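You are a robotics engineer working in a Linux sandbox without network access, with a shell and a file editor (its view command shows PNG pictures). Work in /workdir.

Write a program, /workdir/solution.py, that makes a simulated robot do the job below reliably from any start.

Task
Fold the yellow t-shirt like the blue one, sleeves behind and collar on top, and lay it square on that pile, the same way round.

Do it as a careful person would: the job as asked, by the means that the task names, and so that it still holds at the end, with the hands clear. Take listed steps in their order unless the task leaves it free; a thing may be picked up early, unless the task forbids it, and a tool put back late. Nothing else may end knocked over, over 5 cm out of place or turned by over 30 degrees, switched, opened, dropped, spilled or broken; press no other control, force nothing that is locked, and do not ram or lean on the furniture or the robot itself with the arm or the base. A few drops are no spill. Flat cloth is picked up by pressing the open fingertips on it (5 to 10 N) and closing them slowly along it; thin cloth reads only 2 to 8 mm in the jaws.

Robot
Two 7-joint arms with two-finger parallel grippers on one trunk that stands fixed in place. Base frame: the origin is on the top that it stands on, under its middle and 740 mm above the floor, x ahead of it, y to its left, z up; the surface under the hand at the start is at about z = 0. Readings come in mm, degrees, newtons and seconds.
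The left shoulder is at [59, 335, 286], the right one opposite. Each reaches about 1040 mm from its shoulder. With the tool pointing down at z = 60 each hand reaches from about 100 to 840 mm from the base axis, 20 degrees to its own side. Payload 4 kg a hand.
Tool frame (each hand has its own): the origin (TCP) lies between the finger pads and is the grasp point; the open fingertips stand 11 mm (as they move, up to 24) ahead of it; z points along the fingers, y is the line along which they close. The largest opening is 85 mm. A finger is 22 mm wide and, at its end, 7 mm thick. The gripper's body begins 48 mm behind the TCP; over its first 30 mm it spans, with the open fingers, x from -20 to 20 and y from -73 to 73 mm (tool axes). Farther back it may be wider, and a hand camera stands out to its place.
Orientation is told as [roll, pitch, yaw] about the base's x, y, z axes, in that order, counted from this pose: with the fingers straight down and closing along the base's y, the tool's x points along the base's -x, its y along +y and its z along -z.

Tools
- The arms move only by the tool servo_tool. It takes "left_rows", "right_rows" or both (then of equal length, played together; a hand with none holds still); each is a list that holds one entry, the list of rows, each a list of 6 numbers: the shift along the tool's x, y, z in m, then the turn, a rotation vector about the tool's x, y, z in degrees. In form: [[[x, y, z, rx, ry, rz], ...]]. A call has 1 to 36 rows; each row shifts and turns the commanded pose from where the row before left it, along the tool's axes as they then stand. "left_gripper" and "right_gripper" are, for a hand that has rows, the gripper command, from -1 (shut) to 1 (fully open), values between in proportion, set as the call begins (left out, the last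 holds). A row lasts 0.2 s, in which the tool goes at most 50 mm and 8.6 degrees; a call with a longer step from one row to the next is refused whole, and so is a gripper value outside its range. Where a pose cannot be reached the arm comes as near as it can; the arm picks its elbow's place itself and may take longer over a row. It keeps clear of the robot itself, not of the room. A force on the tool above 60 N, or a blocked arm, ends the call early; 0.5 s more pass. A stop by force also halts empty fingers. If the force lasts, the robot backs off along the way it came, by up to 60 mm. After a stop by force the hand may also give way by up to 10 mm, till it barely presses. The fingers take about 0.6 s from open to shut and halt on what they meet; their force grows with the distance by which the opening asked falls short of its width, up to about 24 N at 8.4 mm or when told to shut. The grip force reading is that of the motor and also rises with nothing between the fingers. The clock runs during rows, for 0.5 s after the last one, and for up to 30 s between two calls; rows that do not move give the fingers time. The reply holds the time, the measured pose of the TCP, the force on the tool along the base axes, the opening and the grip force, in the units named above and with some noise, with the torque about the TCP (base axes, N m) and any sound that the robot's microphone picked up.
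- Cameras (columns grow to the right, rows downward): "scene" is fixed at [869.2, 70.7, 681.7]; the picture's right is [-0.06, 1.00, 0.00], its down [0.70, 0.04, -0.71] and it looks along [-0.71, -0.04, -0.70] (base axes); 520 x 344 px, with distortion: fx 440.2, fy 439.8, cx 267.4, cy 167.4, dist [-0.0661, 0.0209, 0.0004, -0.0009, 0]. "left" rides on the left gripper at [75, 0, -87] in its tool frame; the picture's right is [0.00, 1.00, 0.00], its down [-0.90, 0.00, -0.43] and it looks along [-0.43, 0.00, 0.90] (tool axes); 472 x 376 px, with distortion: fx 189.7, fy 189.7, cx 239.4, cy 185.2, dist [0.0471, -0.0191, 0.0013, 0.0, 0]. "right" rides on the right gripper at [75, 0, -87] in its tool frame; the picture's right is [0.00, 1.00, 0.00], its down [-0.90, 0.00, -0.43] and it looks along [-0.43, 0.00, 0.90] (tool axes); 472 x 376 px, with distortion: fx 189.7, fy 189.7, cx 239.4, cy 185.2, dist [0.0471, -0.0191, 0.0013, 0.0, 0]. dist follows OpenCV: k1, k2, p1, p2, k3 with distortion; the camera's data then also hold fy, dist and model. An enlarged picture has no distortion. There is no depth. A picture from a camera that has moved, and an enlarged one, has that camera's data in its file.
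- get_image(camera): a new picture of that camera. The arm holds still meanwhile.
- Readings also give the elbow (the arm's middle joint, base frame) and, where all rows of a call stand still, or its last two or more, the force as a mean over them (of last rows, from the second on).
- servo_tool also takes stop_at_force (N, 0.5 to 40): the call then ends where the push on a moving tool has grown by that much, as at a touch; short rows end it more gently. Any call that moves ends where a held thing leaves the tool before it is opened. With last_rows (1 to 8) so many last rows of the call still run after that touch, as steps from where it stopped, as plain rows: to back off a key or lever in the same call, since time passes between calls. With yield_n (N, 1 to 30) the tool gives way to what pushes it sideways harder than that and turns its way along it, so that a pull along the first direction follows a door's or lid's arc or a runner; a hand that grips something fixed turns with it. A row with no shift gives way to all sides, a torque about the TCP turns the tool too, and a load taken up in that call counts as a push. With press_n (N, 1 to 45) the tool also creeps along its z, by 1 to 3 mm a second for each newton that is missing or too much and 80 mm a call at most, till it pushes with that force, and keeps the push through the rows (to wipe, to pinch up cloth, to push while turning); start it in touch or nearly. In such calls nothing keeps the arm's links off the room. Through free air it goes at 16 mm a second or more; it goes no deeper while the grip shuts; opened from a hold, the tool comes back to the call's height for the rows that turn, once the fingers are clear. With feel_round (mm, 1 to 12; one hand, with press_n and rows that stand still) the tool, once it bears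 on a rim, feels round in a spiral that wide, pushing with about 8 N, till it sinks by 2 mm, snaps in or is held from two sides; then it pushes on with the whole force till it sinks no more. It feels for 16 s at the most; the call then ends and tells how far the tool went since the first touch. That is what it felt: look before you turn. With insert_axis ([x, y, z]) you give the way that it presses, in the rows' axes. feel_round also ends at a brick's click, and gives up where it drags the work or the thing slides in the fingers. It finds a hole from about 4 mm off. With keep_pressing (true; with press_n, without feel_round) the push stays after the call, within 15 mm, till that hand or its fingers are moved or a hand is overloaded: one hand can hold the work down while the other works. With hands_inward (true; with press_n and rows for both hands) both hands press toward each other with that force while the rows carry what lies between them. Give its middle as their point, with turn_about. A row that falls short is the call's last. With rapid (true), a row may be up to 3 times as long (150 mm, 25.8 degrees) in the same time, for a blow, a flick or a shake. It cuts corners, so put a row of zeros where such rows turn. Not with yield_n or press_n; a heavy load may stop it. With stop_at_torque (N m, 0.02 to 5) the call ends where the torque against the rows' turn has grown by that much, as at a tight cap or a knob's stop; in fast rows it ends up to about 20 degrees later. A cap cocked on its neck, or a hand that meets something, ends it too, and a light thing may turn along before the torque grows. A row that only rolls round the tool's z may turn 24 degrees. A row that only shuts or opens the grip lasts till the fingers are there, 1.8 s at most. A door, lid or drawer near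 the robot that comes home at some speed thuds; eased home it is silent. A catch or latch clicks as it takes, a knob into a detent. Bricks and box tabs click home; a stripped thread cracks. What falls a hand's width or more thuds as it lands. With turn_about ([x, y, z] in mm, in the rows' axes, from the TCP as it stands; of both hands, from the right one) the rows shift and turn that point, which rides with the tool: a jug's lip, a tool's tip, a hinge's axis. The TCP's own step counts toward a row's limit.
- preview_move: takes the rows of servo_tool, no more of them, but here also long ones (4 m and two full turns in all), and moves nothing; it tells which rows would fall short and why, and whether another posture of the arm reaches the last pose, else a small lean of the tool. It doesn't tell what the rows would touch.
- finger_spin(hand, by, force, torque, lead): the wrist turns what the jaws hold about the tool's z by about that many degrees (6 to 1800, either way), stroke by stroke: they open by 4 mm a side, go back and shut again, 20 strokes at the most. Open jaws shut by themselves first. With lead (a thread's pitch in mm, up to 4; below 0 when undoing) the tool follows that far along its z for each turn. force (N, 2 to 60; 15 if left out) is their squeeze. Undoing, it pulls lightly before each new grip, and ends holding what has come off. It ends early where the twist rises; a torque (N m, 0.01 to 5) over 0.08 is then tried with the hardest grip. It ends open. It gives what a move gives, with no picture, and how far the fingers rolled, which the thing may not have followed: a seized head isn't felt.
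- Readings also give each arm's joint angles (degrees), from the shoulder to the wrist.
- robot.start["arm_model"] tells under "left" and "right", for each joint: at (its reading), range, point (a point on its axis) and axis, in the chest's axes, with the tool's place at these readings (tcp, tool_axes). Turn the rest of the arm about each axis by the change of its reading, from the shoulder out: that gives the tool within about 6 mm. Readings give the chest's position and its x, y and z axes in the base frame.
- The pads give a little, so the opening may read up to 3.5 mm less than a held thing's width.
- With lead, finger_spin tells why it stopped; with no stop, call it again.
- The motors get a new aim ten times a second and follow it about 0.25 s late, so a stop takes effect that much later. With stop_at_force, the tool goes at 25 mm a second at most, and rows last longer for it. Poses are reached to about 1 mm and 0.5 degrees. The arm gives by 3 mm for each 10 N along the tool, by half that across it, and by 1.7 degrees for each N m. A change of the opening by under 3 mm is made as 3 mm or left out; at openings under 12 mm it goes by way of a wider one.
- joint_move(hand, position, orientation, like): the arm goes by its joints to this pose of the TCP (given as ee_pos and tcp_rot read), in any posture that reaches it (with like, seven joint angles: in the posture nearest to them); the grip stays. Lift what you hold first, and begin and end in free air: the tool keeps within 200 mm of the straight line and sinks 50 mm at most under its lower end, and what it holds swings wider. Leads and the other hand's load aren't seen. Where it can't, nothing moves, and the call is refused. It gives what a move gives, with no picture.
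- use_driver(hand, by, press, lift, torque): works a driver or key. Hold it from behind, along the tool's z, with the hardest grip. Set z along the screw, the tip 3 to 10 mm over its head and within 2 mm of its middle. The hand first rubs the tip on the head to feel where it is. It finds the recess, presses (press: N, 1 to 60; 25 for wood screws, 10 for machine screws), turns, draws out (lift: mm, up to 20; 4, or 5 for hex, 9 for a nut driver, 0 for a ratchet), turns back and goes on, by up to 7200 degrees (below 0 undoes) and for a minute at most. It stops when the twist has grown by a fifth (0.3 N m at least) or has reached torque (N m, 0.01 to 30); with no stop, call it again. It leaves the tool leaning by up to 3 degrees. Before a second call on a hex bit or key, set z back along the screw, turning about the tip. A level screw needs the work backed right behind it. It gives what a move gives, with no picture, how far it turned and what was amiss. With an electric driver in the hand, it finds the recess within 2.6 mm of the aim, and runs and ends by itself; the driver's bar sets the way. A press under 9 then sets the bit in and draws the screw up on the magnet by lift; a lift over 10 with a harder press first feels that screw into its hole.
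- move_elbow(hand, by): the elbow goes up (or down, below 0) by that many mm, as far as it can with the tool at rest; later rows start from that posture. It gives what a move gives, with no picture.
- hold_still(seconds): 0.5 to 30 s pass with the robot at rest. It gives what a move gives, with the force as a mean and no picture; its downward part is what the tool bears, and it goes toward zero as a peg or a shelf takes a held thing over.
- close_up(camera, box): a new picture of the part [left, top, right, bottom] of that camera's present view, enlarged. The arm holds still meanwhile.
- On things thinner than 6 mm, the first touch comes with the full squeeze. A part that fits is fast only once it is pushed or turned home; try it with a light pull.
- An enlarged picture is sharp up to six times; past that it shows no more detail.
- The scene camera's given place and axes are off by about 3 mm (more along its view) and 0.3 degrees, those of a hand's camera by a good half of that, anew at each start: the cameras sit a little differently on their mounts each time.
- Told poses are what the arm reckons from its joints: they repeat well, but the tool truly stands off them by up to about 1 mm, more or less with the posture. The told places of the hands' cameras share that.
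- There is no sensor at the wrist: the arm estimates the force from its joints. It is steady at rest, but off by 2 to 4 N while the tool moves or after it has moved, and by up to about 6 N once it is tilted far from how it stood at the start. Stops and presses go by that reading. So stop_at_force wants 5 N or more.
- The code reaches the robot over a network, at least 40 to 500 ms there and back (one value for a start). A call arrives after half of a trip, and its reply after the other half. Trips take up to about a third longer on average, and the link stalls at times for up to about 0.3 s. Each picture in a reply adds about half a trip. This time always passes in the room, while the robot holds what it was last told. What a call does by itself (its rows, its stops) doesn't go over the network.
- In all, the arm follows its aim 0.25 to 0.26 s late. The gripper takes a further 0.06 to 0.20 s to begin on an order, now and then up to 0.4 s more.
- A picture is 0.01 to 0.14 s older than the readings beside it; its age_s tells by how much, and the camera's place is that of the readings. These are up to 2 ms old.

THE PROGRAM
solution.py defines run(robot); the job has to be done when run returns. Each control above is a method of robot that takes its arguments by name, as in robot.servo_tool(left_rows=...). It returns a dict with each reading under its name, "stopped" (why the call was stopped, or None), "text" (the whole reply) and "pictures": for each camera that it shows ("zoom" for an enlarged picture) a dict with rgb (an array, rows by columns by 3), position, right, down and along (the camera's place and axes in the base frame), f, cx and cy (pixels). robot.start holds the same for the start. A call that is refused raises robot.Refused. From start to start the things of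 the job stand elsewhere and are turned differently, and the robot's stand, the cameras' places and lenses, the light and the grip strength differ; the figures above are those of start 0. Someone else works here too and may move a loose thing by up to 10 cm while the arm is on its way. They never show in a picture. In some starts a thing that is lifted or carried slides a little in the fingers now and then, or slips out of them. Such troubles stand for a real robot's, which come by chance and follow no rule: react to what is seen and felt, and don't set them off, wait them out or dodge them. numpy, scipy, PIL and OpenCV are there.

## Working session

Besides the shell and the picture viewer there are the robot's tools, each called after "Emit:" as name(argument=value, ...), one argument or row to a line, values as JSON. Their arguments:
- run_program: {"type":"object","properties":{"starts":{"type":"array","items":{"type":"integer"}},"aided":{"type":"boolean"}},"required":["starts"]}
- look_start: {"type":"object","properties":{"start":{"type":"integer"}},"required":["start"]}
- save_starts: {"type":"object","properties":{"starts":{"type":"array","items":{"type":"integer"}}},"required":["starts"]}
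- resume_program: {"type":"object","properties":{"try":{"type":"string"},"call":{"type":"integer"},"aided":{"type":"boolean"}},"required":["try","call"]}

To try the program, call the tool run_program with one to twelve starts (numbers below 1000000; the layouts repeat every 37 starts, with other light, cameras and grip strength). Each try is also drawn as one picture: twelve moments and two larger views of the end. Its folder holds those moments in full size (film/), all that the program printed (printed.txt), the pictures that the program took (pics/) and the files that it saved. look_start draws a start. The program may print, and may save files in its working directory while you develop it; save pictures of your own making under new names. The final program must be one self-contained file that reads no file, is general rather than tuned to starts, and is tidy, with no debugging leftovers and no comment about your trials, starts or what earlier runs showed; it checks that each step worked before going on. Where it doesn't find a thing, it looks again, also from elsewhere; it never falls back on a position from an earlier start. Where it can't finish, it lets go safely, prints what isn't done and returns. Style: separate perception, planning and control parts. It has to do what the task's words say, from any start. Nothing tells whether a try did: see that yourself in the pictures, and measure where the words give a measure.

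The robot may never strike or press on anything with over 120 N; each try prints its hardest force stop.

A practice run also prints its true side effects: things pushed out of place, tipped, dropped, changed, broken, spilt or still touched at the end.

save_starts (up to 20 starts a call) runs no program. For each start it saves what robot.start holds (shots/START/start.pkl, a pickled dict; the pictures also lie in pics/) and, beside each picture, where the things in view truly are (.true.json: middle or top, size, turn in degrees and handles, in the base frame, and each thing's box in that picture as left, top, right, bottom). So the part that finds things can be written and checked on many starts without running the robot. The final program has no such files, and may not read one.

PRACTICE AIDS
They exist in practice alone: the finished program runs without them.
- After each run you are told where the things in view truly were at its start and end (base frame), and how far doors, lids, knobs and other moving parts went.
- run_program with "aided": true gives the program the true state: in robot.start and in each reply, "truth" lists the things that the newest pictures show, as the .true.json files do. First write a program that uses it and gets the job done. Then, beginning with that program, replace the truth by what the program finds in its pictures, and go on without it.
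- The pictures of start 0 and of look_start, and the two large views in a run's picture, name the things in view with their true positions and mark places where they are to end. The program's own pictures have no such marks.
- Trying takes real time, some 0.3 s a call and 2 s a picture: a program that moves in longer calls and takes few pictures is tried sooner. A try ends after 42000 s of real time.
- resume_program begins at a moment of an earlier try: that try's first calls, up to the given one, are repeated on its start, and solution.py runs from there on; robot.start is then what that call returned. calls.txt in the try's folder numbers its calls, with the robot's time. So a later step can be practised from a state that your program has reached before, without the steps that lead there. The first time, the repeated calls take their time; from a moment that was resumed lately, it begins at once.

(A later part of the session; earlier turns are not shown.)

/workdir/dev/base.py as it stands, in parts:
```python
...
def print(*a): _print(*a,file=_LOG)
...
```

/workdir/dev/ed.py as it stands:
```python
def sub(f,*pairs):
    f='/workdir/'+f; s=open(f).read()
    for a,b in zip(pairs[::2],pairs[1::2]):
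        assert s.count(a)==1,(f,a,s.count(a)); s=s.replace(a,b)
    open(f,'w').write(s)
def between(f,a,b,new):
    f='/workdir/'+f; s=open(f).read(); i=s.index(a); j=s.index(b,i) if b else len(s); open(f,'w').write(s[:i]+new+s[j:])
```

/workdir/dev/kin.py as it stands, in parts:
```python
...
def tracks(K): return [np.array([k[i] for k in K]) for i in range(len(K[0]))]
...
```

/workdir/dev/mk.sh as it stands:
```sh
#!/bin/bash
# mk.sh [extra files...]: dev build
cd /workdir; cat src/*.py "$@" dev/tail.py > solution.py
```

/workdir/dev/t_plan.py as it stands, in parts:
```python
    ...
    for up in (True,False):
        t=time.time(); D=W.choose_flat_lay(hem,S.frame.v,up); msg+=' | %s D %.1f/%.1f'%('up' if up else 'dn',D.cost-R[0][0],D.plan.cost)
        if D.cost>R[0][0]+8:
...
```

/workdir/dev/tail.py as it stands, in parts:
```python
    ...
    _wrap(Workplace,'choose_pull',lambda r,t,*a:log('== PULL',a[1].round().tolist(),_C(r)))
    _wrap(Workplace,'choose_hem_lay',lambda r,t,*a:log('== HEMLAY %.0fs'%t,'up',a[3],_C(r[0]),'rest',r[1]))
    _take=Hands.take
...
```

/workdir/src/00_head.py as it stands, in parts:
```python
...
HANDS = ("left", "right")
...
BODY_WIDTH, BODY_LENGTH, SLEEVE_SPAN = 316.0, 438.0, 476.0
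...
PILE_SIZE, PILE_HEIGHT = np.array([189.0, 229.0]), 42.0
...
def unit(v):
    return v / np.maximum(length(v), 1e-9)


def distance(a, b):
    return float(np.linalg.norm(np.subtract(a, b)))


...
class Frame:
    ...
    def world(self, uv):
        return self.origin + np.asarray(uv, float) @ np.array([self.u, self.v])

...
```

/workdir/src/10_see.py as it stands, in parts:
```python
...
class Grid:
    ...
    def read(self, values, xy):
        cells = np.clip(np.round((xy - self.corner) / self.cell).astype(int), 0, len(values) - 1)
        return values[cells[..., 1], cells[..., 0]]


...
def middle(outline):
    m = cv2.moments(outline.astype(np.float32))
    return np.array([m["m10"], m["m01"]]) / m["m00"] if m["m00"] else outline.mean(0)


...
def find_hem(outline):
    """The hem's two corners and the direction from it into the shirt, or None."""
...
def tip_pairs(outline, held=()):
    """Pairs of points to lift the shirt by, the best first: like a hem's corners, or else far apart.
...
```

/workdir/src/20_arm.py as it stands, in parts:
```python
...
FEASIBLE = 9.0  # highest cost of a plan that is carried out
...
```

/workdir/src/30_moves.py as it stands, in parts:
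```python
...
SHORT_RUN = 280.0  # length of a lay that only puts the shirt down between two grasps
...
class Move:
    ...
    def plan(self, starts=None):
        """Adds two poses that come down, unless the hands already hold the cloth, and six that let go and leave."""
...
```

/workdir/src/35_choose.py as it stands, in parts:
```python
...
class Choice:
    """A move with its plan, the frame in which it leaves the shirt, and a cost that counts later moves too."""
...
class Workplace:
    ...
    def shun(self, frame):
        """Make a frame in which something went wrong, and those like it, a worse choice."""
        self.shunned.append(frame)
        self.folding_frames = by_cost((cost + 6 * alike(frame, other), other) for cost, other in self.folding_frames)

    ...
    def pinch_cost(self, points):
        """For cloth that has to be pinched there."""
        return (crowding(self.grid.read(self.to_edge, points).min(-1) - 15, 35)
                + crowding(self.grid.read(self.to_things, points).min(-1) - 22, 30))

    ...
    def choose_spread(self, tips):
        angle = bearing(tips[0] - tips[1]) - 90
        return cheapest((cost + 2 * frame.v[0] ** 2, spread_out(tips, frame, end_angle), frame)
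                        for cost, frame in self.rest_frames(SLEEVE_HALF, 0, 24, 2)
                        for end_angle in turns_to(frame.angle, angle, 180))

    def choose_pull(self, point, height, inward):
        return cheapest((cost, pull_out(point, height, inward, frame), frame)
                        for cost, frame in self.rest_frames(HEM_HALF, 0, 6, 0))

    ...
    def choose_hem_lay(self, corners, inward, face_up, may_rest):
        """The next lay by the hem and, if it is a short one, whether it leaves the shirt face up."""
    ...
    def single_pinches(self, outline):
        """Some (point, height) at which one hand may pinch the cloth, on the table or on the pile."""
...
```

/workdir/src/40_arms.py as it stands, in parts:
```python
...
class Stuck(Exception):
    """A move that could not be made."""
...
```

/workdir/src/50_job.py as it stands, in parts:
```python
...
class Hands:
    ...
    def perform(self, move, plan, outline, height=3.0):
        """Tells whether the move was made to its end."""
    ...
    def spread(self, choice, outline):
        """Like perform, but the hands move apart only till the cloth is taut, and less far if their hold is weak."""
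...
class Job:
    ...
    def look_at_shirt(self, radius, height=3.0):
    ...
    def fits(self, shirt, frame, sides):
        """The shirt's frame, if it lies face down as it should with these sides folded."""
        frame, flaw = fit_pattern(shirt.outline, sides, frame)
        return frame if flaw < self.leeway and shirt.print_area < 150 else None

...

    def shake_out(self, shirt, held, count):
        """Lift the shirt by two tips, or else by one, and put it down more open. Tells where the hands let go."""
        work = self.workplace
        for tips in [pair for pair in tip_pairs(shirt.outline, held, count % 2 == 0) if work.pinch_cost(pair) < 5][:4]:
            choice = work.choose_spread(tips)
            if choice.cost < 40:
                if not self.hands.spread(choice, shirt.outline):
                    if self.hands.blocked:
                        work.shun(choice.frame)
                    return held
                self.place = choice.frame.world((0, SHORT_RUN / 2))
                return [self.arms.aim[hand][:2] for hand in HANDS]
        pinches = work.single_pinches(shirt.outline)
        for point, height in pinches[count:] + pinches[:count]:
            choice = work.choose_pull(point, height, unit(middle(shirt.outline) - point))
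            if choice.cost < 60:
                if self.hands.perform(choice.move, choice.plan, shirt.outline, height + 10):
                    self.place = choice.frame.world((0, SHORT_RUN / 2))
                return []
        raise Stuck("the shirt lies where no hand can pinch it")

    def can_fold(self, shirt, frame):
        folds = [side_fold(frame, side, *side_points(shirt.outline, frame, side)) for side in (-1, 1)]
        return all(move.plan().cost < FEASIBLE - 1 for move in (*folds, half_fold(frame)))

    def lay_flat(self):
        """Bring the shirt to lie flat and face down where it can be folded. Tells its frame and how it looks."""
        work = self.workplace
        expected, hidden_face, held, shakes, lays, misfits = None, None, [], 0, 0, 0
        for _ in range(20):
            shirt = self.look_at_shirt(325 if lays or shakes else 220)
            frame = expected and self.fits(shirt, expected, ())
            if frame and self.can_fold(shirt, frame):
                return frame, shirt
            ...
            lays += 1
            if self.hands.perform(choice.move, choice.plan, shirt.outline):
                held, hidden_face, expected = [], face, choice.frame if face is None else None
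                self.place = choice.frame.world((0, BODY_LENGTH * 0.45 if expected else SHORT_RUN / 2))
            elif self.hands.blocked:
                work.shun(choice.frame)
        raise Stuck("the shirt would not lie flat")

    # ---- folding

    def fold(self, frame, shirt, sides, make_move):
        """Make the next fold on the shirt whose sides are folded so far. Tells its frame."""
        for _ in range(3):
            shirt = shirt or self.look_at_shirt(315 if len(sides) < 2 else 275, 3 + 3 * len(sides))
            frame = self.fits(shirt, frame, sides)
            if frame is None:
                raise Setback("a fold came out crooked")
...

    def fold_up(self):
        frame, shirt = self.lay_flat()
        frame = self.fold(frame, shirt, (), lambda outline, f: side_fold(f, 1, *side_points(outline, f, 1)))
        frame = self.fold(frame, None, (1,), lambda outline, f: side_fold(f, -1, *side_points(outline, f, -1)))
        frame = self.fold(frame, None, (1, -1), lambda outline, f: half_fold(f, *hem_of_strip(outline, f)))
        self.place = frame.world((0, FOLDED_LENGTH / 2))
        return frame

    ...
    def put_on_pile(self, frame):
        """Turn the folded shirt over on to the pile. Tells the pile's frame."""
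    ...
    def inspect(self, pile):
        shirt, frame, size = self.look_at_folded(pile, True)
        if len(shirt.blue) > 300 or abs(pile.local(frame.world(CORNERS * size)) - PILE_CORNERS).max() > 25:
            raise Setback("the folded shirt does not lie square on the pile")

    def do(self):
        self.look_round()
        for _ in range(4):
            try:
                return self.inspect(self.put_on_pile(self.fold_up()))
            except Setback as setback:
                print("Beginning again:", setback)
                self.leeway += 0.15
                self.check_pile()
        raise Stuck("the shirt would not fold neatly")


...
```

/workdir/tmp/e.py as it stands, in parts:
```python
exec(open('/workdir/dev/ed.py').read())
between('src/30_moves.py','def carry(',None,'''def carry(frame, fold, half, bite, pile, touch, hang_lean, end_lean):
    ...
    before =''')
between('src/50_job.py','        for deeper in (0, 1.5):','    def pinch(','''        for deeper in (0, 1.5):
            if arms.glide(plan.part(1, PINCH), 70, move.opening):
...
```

View /workdir/tmp/b.png

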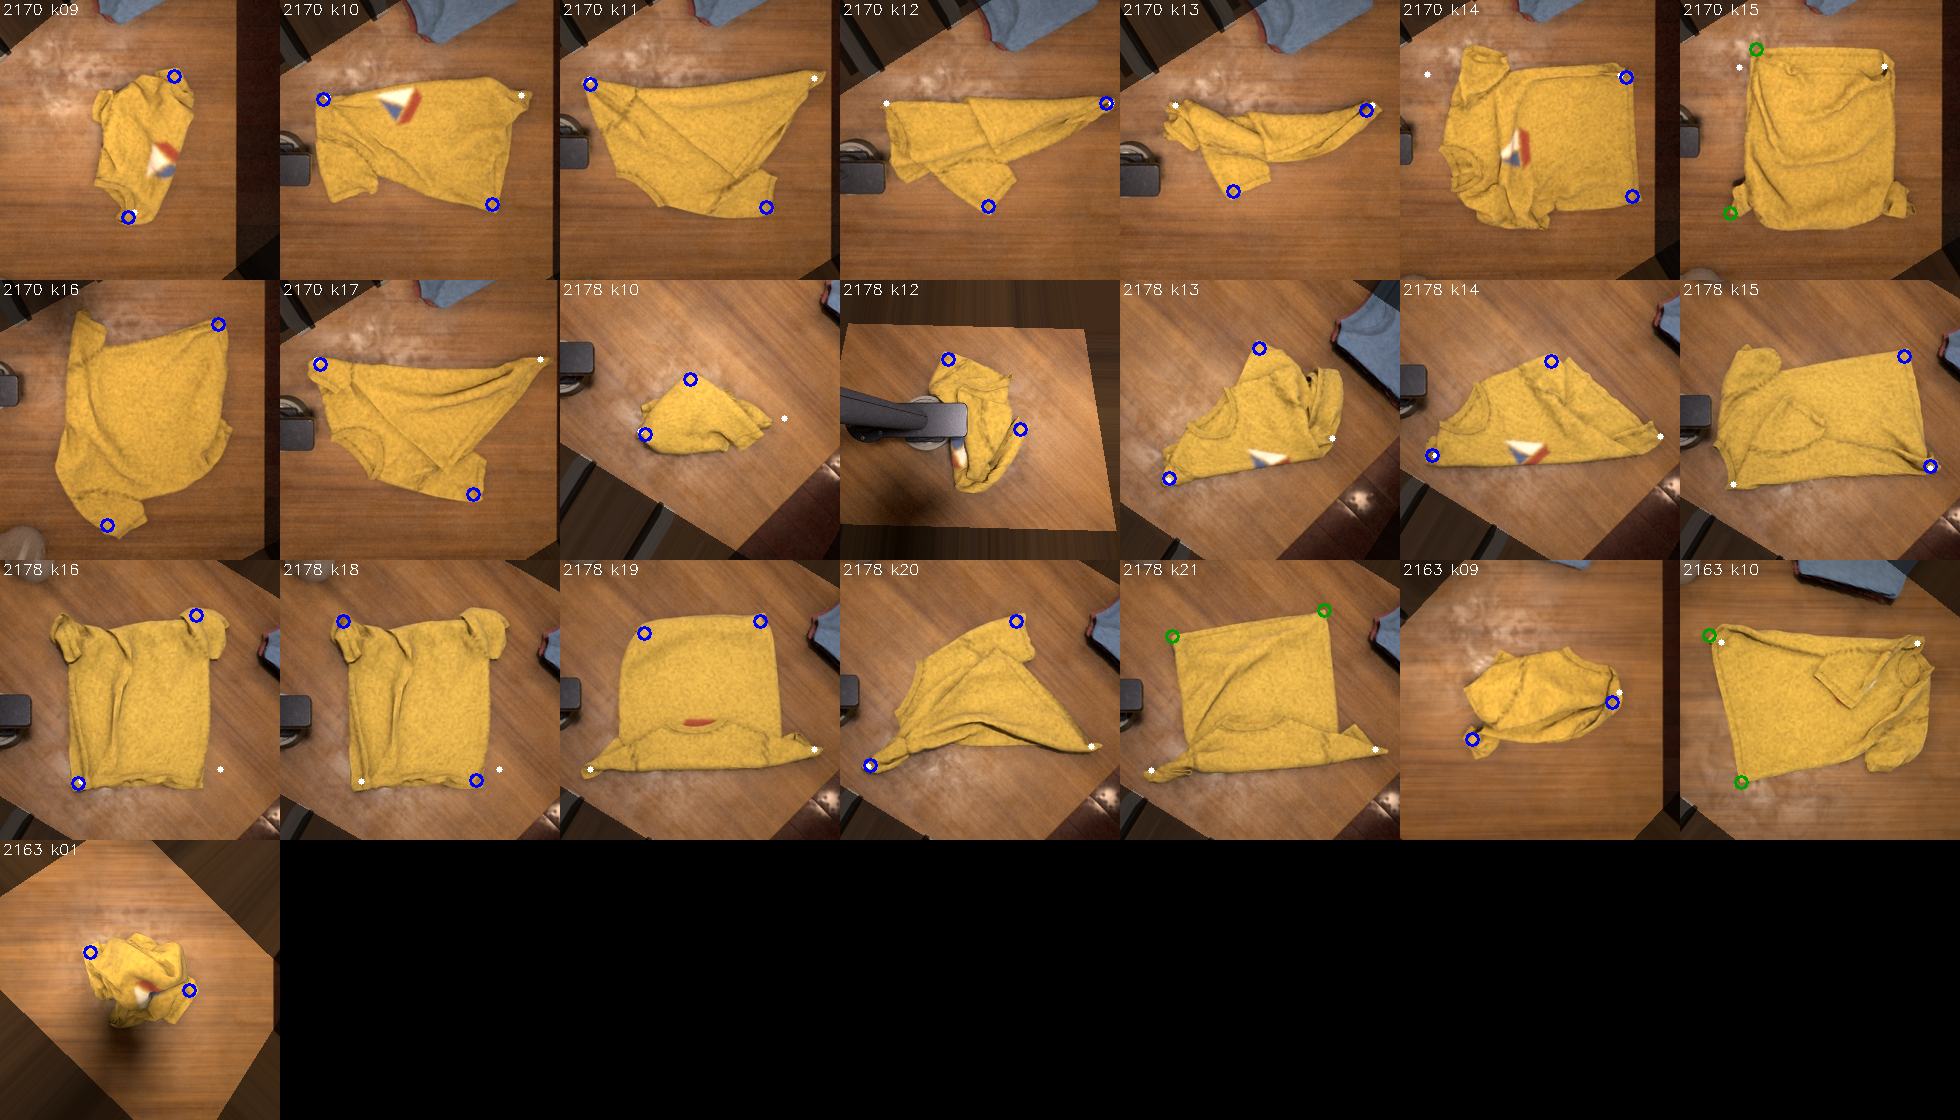

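```bash
cd /workdir && python3 - <<'E'
exec(open('dev/ed.py').read())
between('src/50_job.py','    def shake_out(','    def can_fold(','''    def spread_by(self, shirt, pairs):
        """Lift the shirt by one of these pairs of tips and put it down more open. Tells where the hands let go, or None."""
        work = self.workplace
        choices = (work.choose_spread(tips) for tips in [pair for pair in pairs if work.pinch_cost(pair) < 5][:4])
        choice = next((choice for choice in choices if choice.cost < 40), None)
        if choice is None or not self.hands.spread(choice, shirt.outline):
            if choice and self.hands.blocked:
                work.shun(choice.frame)
            return [] if choice and self.hands.baulked else None
        self.place = choice.frame.world((0, SHORT_RUN / 2))
        return [self.arms.aim[hand][:2] for hand in HANDS]

    def pull_open(self, shirt, turn):
        """Lift the shirt by one point, so that its folds fall out, and put it down. Tells where the hand let go."""
        pinches = self.workplace.single_pinches(shirt.outline)
        for point, height in pinches[turn % 3:] + pinches[:turn % 3]:
            choice = self.workplace.choose_pull(point, height, unit(middle(shirt.outline) - point))
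            if choice.cost < 60:
                if not self.hands.perform(choice.move, choice.plan, shirt.outline, height + 10):
                    return [] if height < PILE_HEIGHT / 2 else None
                self.place = choice.frame.world((0, SHORT_RUN / 2))
                return [self.arms.aim[hand][:2] for hand in choice.plan.poses]
        raise Stuck("the shirt lies where no hand can pinch it")

''')
between('src/50_job.py','    def lay_flat(','    # ---- folding','''    def lay_flat(self, tangled):
        """Bring the shirt to lie flat and face down where it can be folded. Tells its frame and how it looks."""
        work = self.workplace
        expected, hidden_face, lays, misfits, shakes = None, None, 0, 0, 0
        held = None if tangled else []
        for turn in range(24):
            shirt = self.look_at_shirt(325 if turn else 220)
            frame = expected and self.fits(shirt, expected, ())
            if frame and self.can_fold(shirt, frame):
                return frame, shirt
            if frame:
                work.shun(expected)
            elif expected:
                self.leeway, misfits = self.leeway + 0.05, misfits + 1
            hem, choice = find_hem(shirt.outline), Choice()
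            pairs = tip_pairs(shirt.outline, held or [])
            if hem and (misfits > 1 or lays > 4):
                # A pleat may be caught at the hem; it falls out while the shirt hangs by its sleeves.
                pairs = [pair for pair in pairs if cKDTree(hem[0]).query(pair)[0].min() > 80]
            elif hem and work.pinch_cost(hem[0] + hem[1] * 4) < 9:
                choice, face = work.choose_hem_lay(*hem, shirt.print_area > 150 or bool(hidden_face), hidden_face is None)
            expected, hidden_face = None, None
            if choice.move and choice.plan.cost <= FEASIBLE:
                lays, held = lays + 1, []
                if self.hands.perform(choice.move, choice.plan, shirt.outline):
                    hidden_face, expected = face, choice.frame if face is None else None
                    self.place = choice.frame.world((0, BODY_LENGTH * 0.45 if expected else SHORT_RUN / 2))
                elif self.hands.blocked:
                    work.shun(choice.frame)
            else:
                shakes, lays, misfits = shakes + 1, 0, 0
                held = self.pull_open(shirt, turn) if held is None or shakes % 7 == 0 else self.spread_by(shirt, pairs)
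        raise Stuck("the shirt would not lie flat")

''')
sub('src/50_job.py','''    def fold_up(self):
        frame, shirt = self.lay_flat()''','''    def fold_up(self, tangled):
        frame, shirt = self.lay_flat(tangled)''','''        for _ in range(4):
            try:
                return self.inspect(self.put_on_pile(self.fold_up()))''','''        for beginning in range(4):
            try:
                return self.inspect(self.put_on_pile(self.fold_up(beginning > 0)))''')
sub('dev/tail.py',"'rest',r[1]))","'rest',r[1],'roll',r[0].move and int(distance(*r[0].move.tracks[:,[0,3],:2].mean(0)))))")
sub('dev/t_plan.py',"D.cost-R[0][0],D.plan.cost)","D.cost-R[0][0],D.plan.cost)+('' if up else ' r%d'%distance(*D.move.tracks[:,[0,3],:2].mean(0)))")
E
export OMP_NUM_THREADS=1; (timeout 560 python3 dev/t_plan.py 0 1 2 3 5 6 7 8 9 10 11 12 13 14 15 16 > tmp/p1.txt 2>&1 &) ; timeout 560 python3 dev/t_plan.py 17 18 19 20 21 22 23 24 25 26 27 28 29 30 31 32 34 36 > tmp/p2.txt 2>&1; cat tmp/p1.txt tmp/p2.txt
```

```text
0 F 1.0 [ 351. -229.] 70 | tips 0.0 S 0.0/0.3 90 | up D 0.1/0.6 | dn D 0.3/1.0 r376 [10  1  0  0]
1 F 10.8 [ 398. -359.] 130 | tips 0.0 S 0.8/0.8 55 | up D 6.4/5.1 | dn D 4.1/4.1 r376 [6 1 1 0]
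2 F 7.7 [ 487. -147.] 160 | tips 0.0 S 0.3/0.9 260 | up D 3.7/3.8 | dn D 3.1/3.5 r375 [6 1 0 0]
3 F 2.8 [ 268. -263.] 80 | tips 0.0 S 0.2/0.9 90 | up D 0.2/0.8 | dn D 1.3/2.3 r376 [9 1 0 0]
5 F 6.6 [ 410. -347.] 130 | tips 0.0 S 1.5/1.9 55 | up D 4.8/3.0 | dn D 2.7/3.3 r376 [6 1 0 0]
6 F 2.3 [268. 215.] 280 | tips 0.0 S 0.2/0.8 90 | up D 0.7/1.7 | dn D 0.4/1.2 r376 [9 1 0 0]
7 F 9.2 [ 395. -383.] 125 | tips 0.2 S 0.9/1.3 295 | up D 8.1/4.7 | dn D 3.4/3.7 r376 [6 1 2 0]
8 F 2.8 [ 517. -105.] 165 | tips 0.0 S 0.1/0.8 90 | up D 0.9/0.8 | dn D 0.7/1.7 r376 [7 1 0 0]
9 F 0.9 [ 359. -242.] 85 | tips 0.0 S 0.0/0.3 90 | up D 0.1/0.5 | dn D 0.8/1.8 r376 [11  1  0  0]
10 F 1.6 [ 441. -145.] 110 | tips 0.0 S 0.1/0.7 90 | up D 0.6/1.6 | dn D 0.7/1.7 r376 [10  1  0  0]
11 F 7.3 [ 487. -147.] 160 | tips 0.0 S 0.7/1.5 100 | up D 3.0/3.5 | dn D 3.3/3.6 r375 [8 2 0 0]
12 F 3.4 [ 351. -211.] 105 | tips 0.0 S 0.5/1.1 70 | up D 4.0/2.9 | dn D 0.1/0.7 r376 [7 3 1 0]
13 F 3.8 [ 391. -153.] 120 | tips 0.0 S 0.6/1.3 290 | up D 9.3/6.1 | dn D 0.6/1.5 r376 [6 1 2 0]
14 F 5.7 [ 381. -205.] 110 | tips 2.9 S 0.8/1.8 270 | up D 0.1/0.5 | dn D 0.7/1.6 r376 [17  1  0  0]
15 F 10.6 [ 398. -359.] 130 | tips 0.0 S 1.4/1.5 310 | up D 9.2/6.1 | dn D 1.9/2.7 r376 [5 1 2 0]
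16 F 3.4 [ 333. -181.] 110 | tips 0.0 S 1.6/2.2 115 | up D 0.7/1.7 | dn D 1.1/1.5 r376 [7 2 0 1]
17 F 0.5 [ 371. -242.] 85 | tips 0.0 S 0.0/0.2 90 | up D 0.1/0.5 | dn D 1.1/2.1 r376 [12  1  0  0]
18 F 2.0 [ 509. -257.] 145 | tips 0.0 S 0.2/0.9 90 | up D 0.9/1.9 | dn D 0.9/1.9 r376 [8 1 0 0]
19 F 13.9 [422. 443.] 230 | tips 0.0 S 4.6/3.1 210 | up D 6.2/5.0 | dn D 22.5/6.1 r266 G 7.4/1.8 40 [4 2 0 4]
20 F 1.4 [463.  81.] 240 | tips 0.0 S 0.2/0.9 90 | up D 0.4/1.3 | dn D 0.3/1.0 r376 [10  1  0  0]
21 F 3.5 [ 485. -281.] 145 | tips 0.0 S 0.2/0.8 90 | up D 121.2/61.2 G 1.8/1.3 270 | dn D 3.6/3.7 r376 [8 1 2 1]
22 F 8.3 [ 487. -147.] 160 | tips 0.0 S 0.3/0.9 260 | up D 3.7/3.8 | dn D 3.1/3.5 r375 [7 2 0 0]
23 F 2.1 [620. -31.] 175 | tips 0.0 S 0.0/0.2 90 | up D 0.1/0.7 | dn D 0.2/1.0 r376 [12  1  0  0]
24 F 3.6 [ 275. -290.] 85 | tips 0.0 S 0.2/0.9 90 | up D 0.2/1.0 | dn D 1.1/2.1 r376 [8 1 0 0]
25 F 3.4 [323. 254.] 275 | tips 0.0 S 0.0/0.3 90 | up D 0.3/1.2 | dn D 0.1/0.7 r376 [17  1  0  0]
26 F 2.1 [ 275. -266.] 85 | tips 0.0 S 0.1/0.8 90 | up D 0.4/1.3 | dn D 0.5/1.4 r376 [8 1 0 0]
27 F 1.9 [ 316. -287.] 80 | tips 0.0 S 0.1/0.7 90 | up D 0.1/0.5 | dn D 0.6/1.6 r376 [11  1  0  0]
28 F 8.0 [ 487. -147.] 160 | tips 0.0 S 0.5/1.3 100 | up D 3.0/3.5 | dn D 3.3/3.6 r375 [5 1 0 0]
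29 F 2.3 [458.  90.] 245 | tips 0.0 S 0.0/0.2 90 | up D 0.7/1.6 | dn D 0.8/1.8 r376 [10  1  0  0]
30 F 0.7 [ 316. -263.] 80 | tips 0.0 S 0.0/0.0 270 | up D 0.5/1.4 | dn D 0.3/1.0 r376 [10  1  0  0]
31 F 6.6 [ 410. -347.] 130 | tips 0.0 S 0.7/0.8 60 | up D 7.0/5.3 | dn D 2.7/3.3 r375 [6 1 0 0]
32 F 2.3 [ 356. -215.] 100 | tips 0.0 S 0.1/0.7 275 | up D 1.8/2.5 | dn D 0.8/1.7 r375 [9 1 1 0]
34 F 8.0 [ 487. -147.] 160 | tips 0.0 S 0.3/0.9 260 | up D 3.7/3.8 | dn D 3.1/3.5 r375 [7 2 0 0]
36 F 3.1 [ 268. -287.] 80 | tips 0.0 S 0.2/1.0 90 | up D 0.1/0.6 | dn D 1.1/2.1 r376 [8 1 0 0]
```

```bash
cd /workdir && cat dev/l340.py; echo "LIMIT=400" > dev/l400.py; dev/mk.sh dev/l400.py && python3 -c "
import ast;ast.parse(open('solution.py').read())"; python3 -c "print([2183+l for l in (1,7,15,19,33,36,13,17,24,32,31,22)],2183%37)"
```

```text
LIMIT=340
[2184, 2190, 2198, 2202, 2216, 2219, 2196, 2200, 2207, 2215, 2214, 2205] 0
```

Emit:
run_program(
  starts=[2184,2190,2198,2202,2216,2219,2196,2200,2207,2215,2214,2205],
  aided=true,
)

```text
start 2184: the program ran to its end; ended at 257 s after 99 calls; force stops 0; side effects: none; picture: runs/033_start2184/film.png
truly, at the start (base frame, mm): yellow t-shirt middle [290.0, -111.0, 31.0], its own corners (two of the hem, then the upper outer ends) [[322.0, -117.0, 2.0], [300.0, -96.0, 1.0], [271.0, -6.0, 1.0], [258.0, -211.0, 2.0]], the middle of its top edge [239.0, -119.0, 2.0], 21% lying open; folded blue t-shirt middle [532.0, 50.0, 31.0], turned 31.0 degrees; folded red t-shirt middle [535.0, 63.0, 10.0], turned 29.0 degrees
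truly, at the end (base frame, mm): yellow t-shirt middle [551.0, 36.0, 58.0], its own corners (two of the hem, then the upper outer ends) [[497.0, 95.0, 49.0], [539.0, 132.0, 47.0], [541.0, 97.0, 73.0], [551.0, 86.0, 70.0]], the middle of its top edge [496.0, 138.0, 43.0], 26% lying open
The yellow shirt lies folded on the pile.

start 2190: the program ran to its end; ended at 269 s after 98 calls; force stops 0; side effects: none; picture: runs/033_start2190/film.png
truly, at the start (base frame, mm): yellow t-shirt middle [288.0, -134.0, 31.0], its own corners (two of the hem, then the upper outer ends) [[309.0, -159.0, 2.0], [305.0, -129.0, 1.0], [336.0, -40.0, 1.0], [201.0, -194.0, 2.0]], the middle of its top edge [242.0, -109.0, 2.0], 21% lying open; folded blue t-shirt middle [518.0, 11.0, 31.0], turned 54.0 degrees; folded red t-shirt middle [509.0, 21.0, 10.0], turned 51.0 degrees
truly, at the end (base frame, mm): yellow t-shirt middle [536.0, 9.0, 56.0], its own corners (two of the hem, then the upper outer ends) [[452.0, 45.0, 51.0], [512.0, 98.0, 51.0], [498.0, 41.0, 52.0], [508.0, 47.0, 52.0]], the middle of its top edge [424.0, 62.0, 43.0], 29% lying open
The yellow shirt lies folded on the pile.

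start 2198: the program ran to its end; ended at 240 s after 98 calls; force stops 0; side effects: none; picture: runs/033_start2198/film.png
truly, at the start (base frame, mm): yellow t-shirt middle [300.0, -208.0, 31.0], its own corners (two of the hem, then the upper outer ends) [[319.0, -233.0, 2.0], [317.0, -203.0, 1.0], [354.0, -116.0, 1.0], [210.0, -262.0, 2.0]], the middle of its top edge [256.0, -180.0, 2.0], 21% lying open; folded blue t-shirt middle [498.0, 50.0, 31.0], turned 42.0 degrees; folded red t-shirt middle [499.0, 65.0, 10.0], turned 40.0 degrees
truly, at the end (base frame, mm): yellow t-shirt middle [514.0, 45.0, 58.0], its own corners (two of the hem, then the upper outer ends) [[423.0, 59.0, 49.0], [502.0, 134.0, 53.0], [494.0, 91.0, 59.0], [483.0, 95.0, 63.0]], the middle of its top edge [439.0, 137.0, 43.0], 29% lying open
The yellow shirt lies folded on the pile.

start 2202: the program ran to its end; ended at 321 s after 98 calls; force stops 0; side effects: none; picture: runs/033_start2202/film.png
truly, at the start (base frame, mm): yellow t-shirt middle [245.0, -158.0, 31.0], its own corners (two of the hem, then the upper outer ends) [[275.0, -169.0, 2.0], [257.0, -145.0, 1.0], [242.0, -52.0, 1.0], [197.0, -251.0, 2.0]], the middle of its top edge [192.0, -157.0, 2.0], 21% lying open; folded blue t-shirt middle [482.0, 48.0, 31.0], turned 74.0 degrees; folded red t-shirt middle [477.0, 61.0, 10.0], turned 72.0 degrees
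truly, at the end (base frame, mm): yellow t-shirt middle [495.0, 35.0, 57.0], its own corners (two of the hem, then the upper outer ends) [[399.0, 24.0, 47.0], [433.0, 99.0, 51.0], [458.0, 15.0, 55.0], [466.0, 92.0, 69.0]], the middle of its top edge [379.0, 67.0, 43.0], 28% lying open
The yellow shirt lies folded on the pile.

start 2216: the program ran to its end; ended at 282 s after 100 calls; force stops 0; side effects: none; picture: runs/033_start2216/film.png
truly, at the start (base frame, mm): yellow t-shirt middle [287.0, 17.0, 31.0], its own corners (two of the hem, then the upper outer ends) [[320.0, 17.0, 2.0], [295.0, 33.0, 1.0], [249.0, 116.0, 1.0], [274.0, -87.0, 2.0]], the middle of its top edge [238.0, -1.0, 2.0], 21% lying open; folded blue t-shirt middle [354.0, 361.0, 31.0], turned 92.0 degrees; folded red t-shirt middle [343.0, 368.0, 10.0], turned 89.0 degrees
truly, at the end (base frame, mm): yellow t-shirt middle [373.0, 361.0, 54.0], its own corners (two of the hem, then the upper outer ends) [[291.0, 320.0, 50.0], [291.0, 398.0, 54.0], [321.0, 330.0, 55.0], [336.0, 404.0, 65.0]], the middle of its top edge [253.0, 331.0, 43.0], 29% lying open; folded blue t-shirt middle [354.0, 361.0, 31.0], turned 92.0 degrees; folded red t-shirt middle [343.0, 368.0, 10.0], turned 89.0 degrees
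The yellow shirt lies folded on the pile.

start 2219: the program ran to its end; ended at 270 s after 98 calls; force stops 0; side effects: none; picture: runs/033_start2219/film.png
truly, at the start (base frame, mm): yellow t-shirt middle [356.0, -37.0, 31.0], its own corners (two of the hem, then the upper outer ends) [[388.0, -35.0, 2.0], [362.0, -20.0, 1.0], [310.0, 59.0, 1.0], [351.0, -142.0, 2.0]], the middle of its top edge [308.0, -58.0, 2.0], 21% lying open; folded blue t-shirt middle [314.0, 361.0, 31.0], turned 107.0 degrees; folded red t-shirt middle [301.0, 361.0, 10.0], turned 104.0 degrees
truly, at the end (base frame, mm): yellow t-shirt middle [330.0, 360.0, 56.0], its own corners (two of the hem, then the upper outer ends) [[245.0, 312.0, 48.0], [235.0, 347.0, 51.0], [316.0, 341.0, 57.0], [286.0, 327.0, 71.0]], the middle of its top edge [224.0, 321.0, 43.0], 27% lying open; folded blue t-shirt middle [314.0, 361.0, 31.0], turned 107.0 degrees; folded red t-shirt middle [301.0, 361.0, 10.0], turned 104.0 degrees
The yellow shirt lies folded on the pile.

start 2196: the program ran to its end; ended at 298 s after 123 calls; force stops 0; side effects: none; picture: runs/033_start2196/film.png
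truly, at the start (base frame, mm): yellow t-shirt middle [227.0, 52.0, 31.0], its own corners (two of the hem, then the upper outer ends) [[257.0, 40.0, 2.0], [239.0, 64.0, 1.0], [227.0, 158.0, 1.0], [177.0, -40.0, 2.0]], the middle of its top edge [175.0, 54.0, 2.0], 21% lying open; folded blue t-shirt middle [591.0, 277.0, 31.0], turned 45.0 degrees; folded red t-shirt middle [590.0, 291.0, 10.0], turned 42.0 degrees
truly, at the end (base frame, mm): yellow t-shirt middle [568.0, 271.0, 57.0], its own corners (two of the hem, then the upper outer ends) [[494.0, 284.0, 48.0], [527.0, 335.0, 49.0], [528.0, 272.0, 48.0], [499.0, 301.0, 63.0]], the middle of its top edge [445.0, 315.0, 43.0], 30% lying open; folded red t-shirt middle [589.0, 306.0, 10.0], turned 50.0 degrees
A move was broken off: the cloth left the fingers
The yellow shirt lies folded on the pile.

start 2200: the program ran to its end; ended at 280 s after 100 calls; force stops 0; side effects: none; picture: runs/033_start2200/film.png
truly, at the start (base frame, mm): yellow t-shirt middle [376.0, -13.0, 31.0], its own corners (two of the hem, then the upper outer ends) [[401.0, 8.0, 2.0], [371.0, 4.0, 1.0], [282.0, 37.0, 1.0], [434.0, -100.0, 2.0]], the middle of its top edge [350.0, -58.0, 2.0], 21% lying open; folded blue t-shirt middle [409.0, 347.0, 31.0], turned 73.0 degrees; folded red t-shirt middle [402.0, 357.0, 10.0], turned 70.0 degrees
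truly, at the end (base frame, mm): yellow t-shirt middle [429.0, 345.0, 55.0], its own corners (two of the hem, then the upper outer ends) [[343.0, 333.0, 54.0], [353.0, 406.0, 49.0], [409.0, 325.0, 50.0], [411.0, 383.0, 62.0]], the middle of its top edge [319.0, 394.0, 43.0], 28% lying open; folded blue t-shirt middle [409.0, 347.0, 31.0], turned 73.0 degrees; folded red t-shirt middle [402.0, 357.0, 10.0], turned 70.0 degrees
The yellow shirt lies folded on the pile.

start 2207: the program ran to its end; ended at 274 s after 102 calls; force stops 0; side effects: none; picture: runs/033_start2207/film.png
truly, at the start (base frame, mm): yellow t-shirt middle [365.0, -44.0, 31.0], its own corners (two of the hem, then the upper outer ends) [[397.0, -40.0, 2.0], [370.0, -27.0, 1.0], [312.0, 48.0, 1.0], [368.0, -149.0, 2.0]], the middle of its top edge [319.0, -69.0, 2.0], 21% lying open; folded blue t-shirt middle [343.0, 339.0, 31.0], turned 117.0 degrees; folded red t-shirt middle [330.0, 344.0, 10.0], turned 114.0 degrees
truly, at the end (base frame, mm): yellow t-shirt middle [357.0, 342.0, 55.0], its own corners (two of the hem, then the upper outer ends) [[303.0, 277.0, 50.0], [273.0, 352.0, 58.0], [299.0, 319.0, 65.0], [307.0, 312.0, 68.0]], the middle of its top edge [250.0, 279.0, 43.0], 30% lying open; folded blue t-shirt middle [343.0, 339.0, 31.0], turned 117.0 degrees; folded red t-shirt middle [330.0, 344.0, 10.0], turned 114.0 degrees
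The yellow shirt lies folded on the pile.

start 2215: the program ran to its end; ended at 266 s after 99 calls; force stops 0; side effects: none; picture: runs/033_start2215/film.png
truly, at the start (base frame, mm): yellow t-shirt middle [300.0, -19.0, 31.0], its own corners (two of the hem, then the upper outer ends) [[331.0, -28.0, 2.0], [311.0, -6.0, 1.0], [291.0, 87.0, 1.0], [257.0, -115.0, 2.0]], the middle of its top edge [248.0, -21.0, 2.0], 21% lying open; folded blue t-shirt middle [632.0, 125.0, 31.0], turned 45.0 degrees; folded red t-shirt middle [631.0, 139.0, 10.0], turned 42.0 degrees
truly, at the end (base frame, mm): yellow t-shirt middle [638.0, 114.0, 54.0], its own corners (two of the hem, then the upper outer ends) [[555.0, 145.0, 46.0], [632.0, 217.0, 52.0], [612.0, 138.0, 47.0], [620.0, 157.0, 60.0]], the middle of its top edge [544.0, 199.0, 44.0], 31% lying open
The yellow shirt lies folded on the pile.

start 2214: the program ran to its end; ended at 306 s after 117 calls; force stops 0; side effects: none; picture: runs/033_start2214/film.png
truly, at the start (base frame, mm): yellow t-shirt middle [358.0, -167.0, 31.0], its own corners (two of the hem, then the upper outer ends) [[388.0, -178.0, 2.0], [370.0, -154.0, 1.0], [357.0, -60.0, 1.0], [309.0, -259.0, 2.0]], the middle of its top edge [306.0, -165.0, 2.0], 21% lying open; folded blue t-shirt middle [534.0, 82.0, 31.0], turned 34.0 degrees; folded red t-shirt middle [537.0, 97.0, 10.0], turned 31.0 degrees
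truly, at the end (base frame, mm): yellow t-shirt middle [548.0, 73.0, 56.0], its own corners (two of the hem, then the upper outer ends) [[472.0, 122.0, 46.0], [540.0, 168.0, 51.0], [487.0, 98.0, 51.0], [563.0, 107.0, 58.0]], the middle of its top edge [479.0, 169.0, 43.0], 28% lying open
The yellow shirt lies folded on the pile.

start 2205: the program ran to its end; ended at 328 s after 111 calls; force stops 0; side effects: none; picture: runs/033_start2205/film.png
truly, at the start (base frame, mm): yellow t-shirt middle [313.0, 6.0, 31.0], its own corners (two of the hem, then the upper outer ends) [[346.0, 7.0, 2.0], [320.0, 22.0, 1.0], [271.0, 104.0, 1.0], [304.0, -98.0, 2.0]], the middle of its top edge [265.0, -13.0, 2.0], 21% lying open; folded blue t-shirt middle [310.0, 393.0, 31.0], turned 90.0 degrees
truly, at the end (base frame, mm): yellow t-shirt middle [331.0, 392.0, 57.0], its own corners (two of the hem, then the upper outer ends) [[240.0, 371.0, 48.0], [241.0, 434.0, 52.0], [299.0, 360.0, 57.0], [272.0, 410.0, 63.0]], the middle of its top edge [217.0, 387.0, 43.0], 26% lying open; folded blue t-shirt middle [312.0, 395.0, 31.0], turned 89.0 degrees; folded red t-shirt middle [301.0, 404.0, 10.0], turned 87.0 degrees
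The yellow shirt lies folded on the pile.
```

```bash
cd /workdir; python3 dev/lays.py 033 && cp tmp/a.png tmp/b.png && python3 dev/sum.py 033
```

```text
2184 L1 SHsssshFF flaws 0.73 0.64 0.43 | 176x210 f0.81 178x222 f0.49 (9.7,8.8) 0.2 ['1685']
2190 L7 SHsssshFF flaws 0.60 0.93 0.43 | 183x218 f0.48 182x229 f0.71 (4.2,4.1) 0.6 ['1683']
2196 L13 SHssssshFF flaws 0.62 0.71 0.47 | 188x220 f0.46 188x241 f0.48 (-1.7,-3.1) 0.9 ['1734']
2198 L15 SHsssshFF flaws 0.69 0.69 0.50 | 184x222 f0.36 185x233 f0.66 (10.4,4.4) -1.5 ['1384']
2200 L17 SHsssshFF flaws 0.45 0.43 0.35 | 178x221 f0.45 182x226 f0.41 (5.8,5.2) -2.0 ['1693']
2202 L19 SHsssshFF flaws 0.30 0.50 0.37 | 184x214 f0.62 186x230 f0.54 (-10.5,4.4) -1.2 ['2037']
2205 L22 SHssHsssshFF flaws 0.58 0.29 0.33 | 176x215 f0.60 177x221 f0.51 (2.3,10.4) 3.5 ['1891']
2207 L24 SHsssshFF flaws 0.93 0.73 0.49 | 190x223 f0.36 189x232 f0.31 (-6.2,0.6) 0.7 ['1657']
2214 L31 SHmHssssmshFF flaws 0.50 0.51 0.47 | 174x219 f0.61 180x224 f0.63 (9.5,2.8) 0.8 ['1757']
2215 L32 SHsssshFF flaws 0.56 0.58 0.48 | 195x218 f0.44 209x229 f0.83 (-0.2,-1.6) 3.1 ['1550']
2216 L33 SHsssshFF flaws 0.53 0.54 0.34 | 184x221 f0.35 184x227 f0.38 (-2.1,4.2) 3.7 ['1754']
2219 L36 SHsssshFF flaws 0.76 0.45 0.40 | 179x209 f0.85 182x215 f0.60 (-3.7,3.4) 1.9 ['1479']
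```

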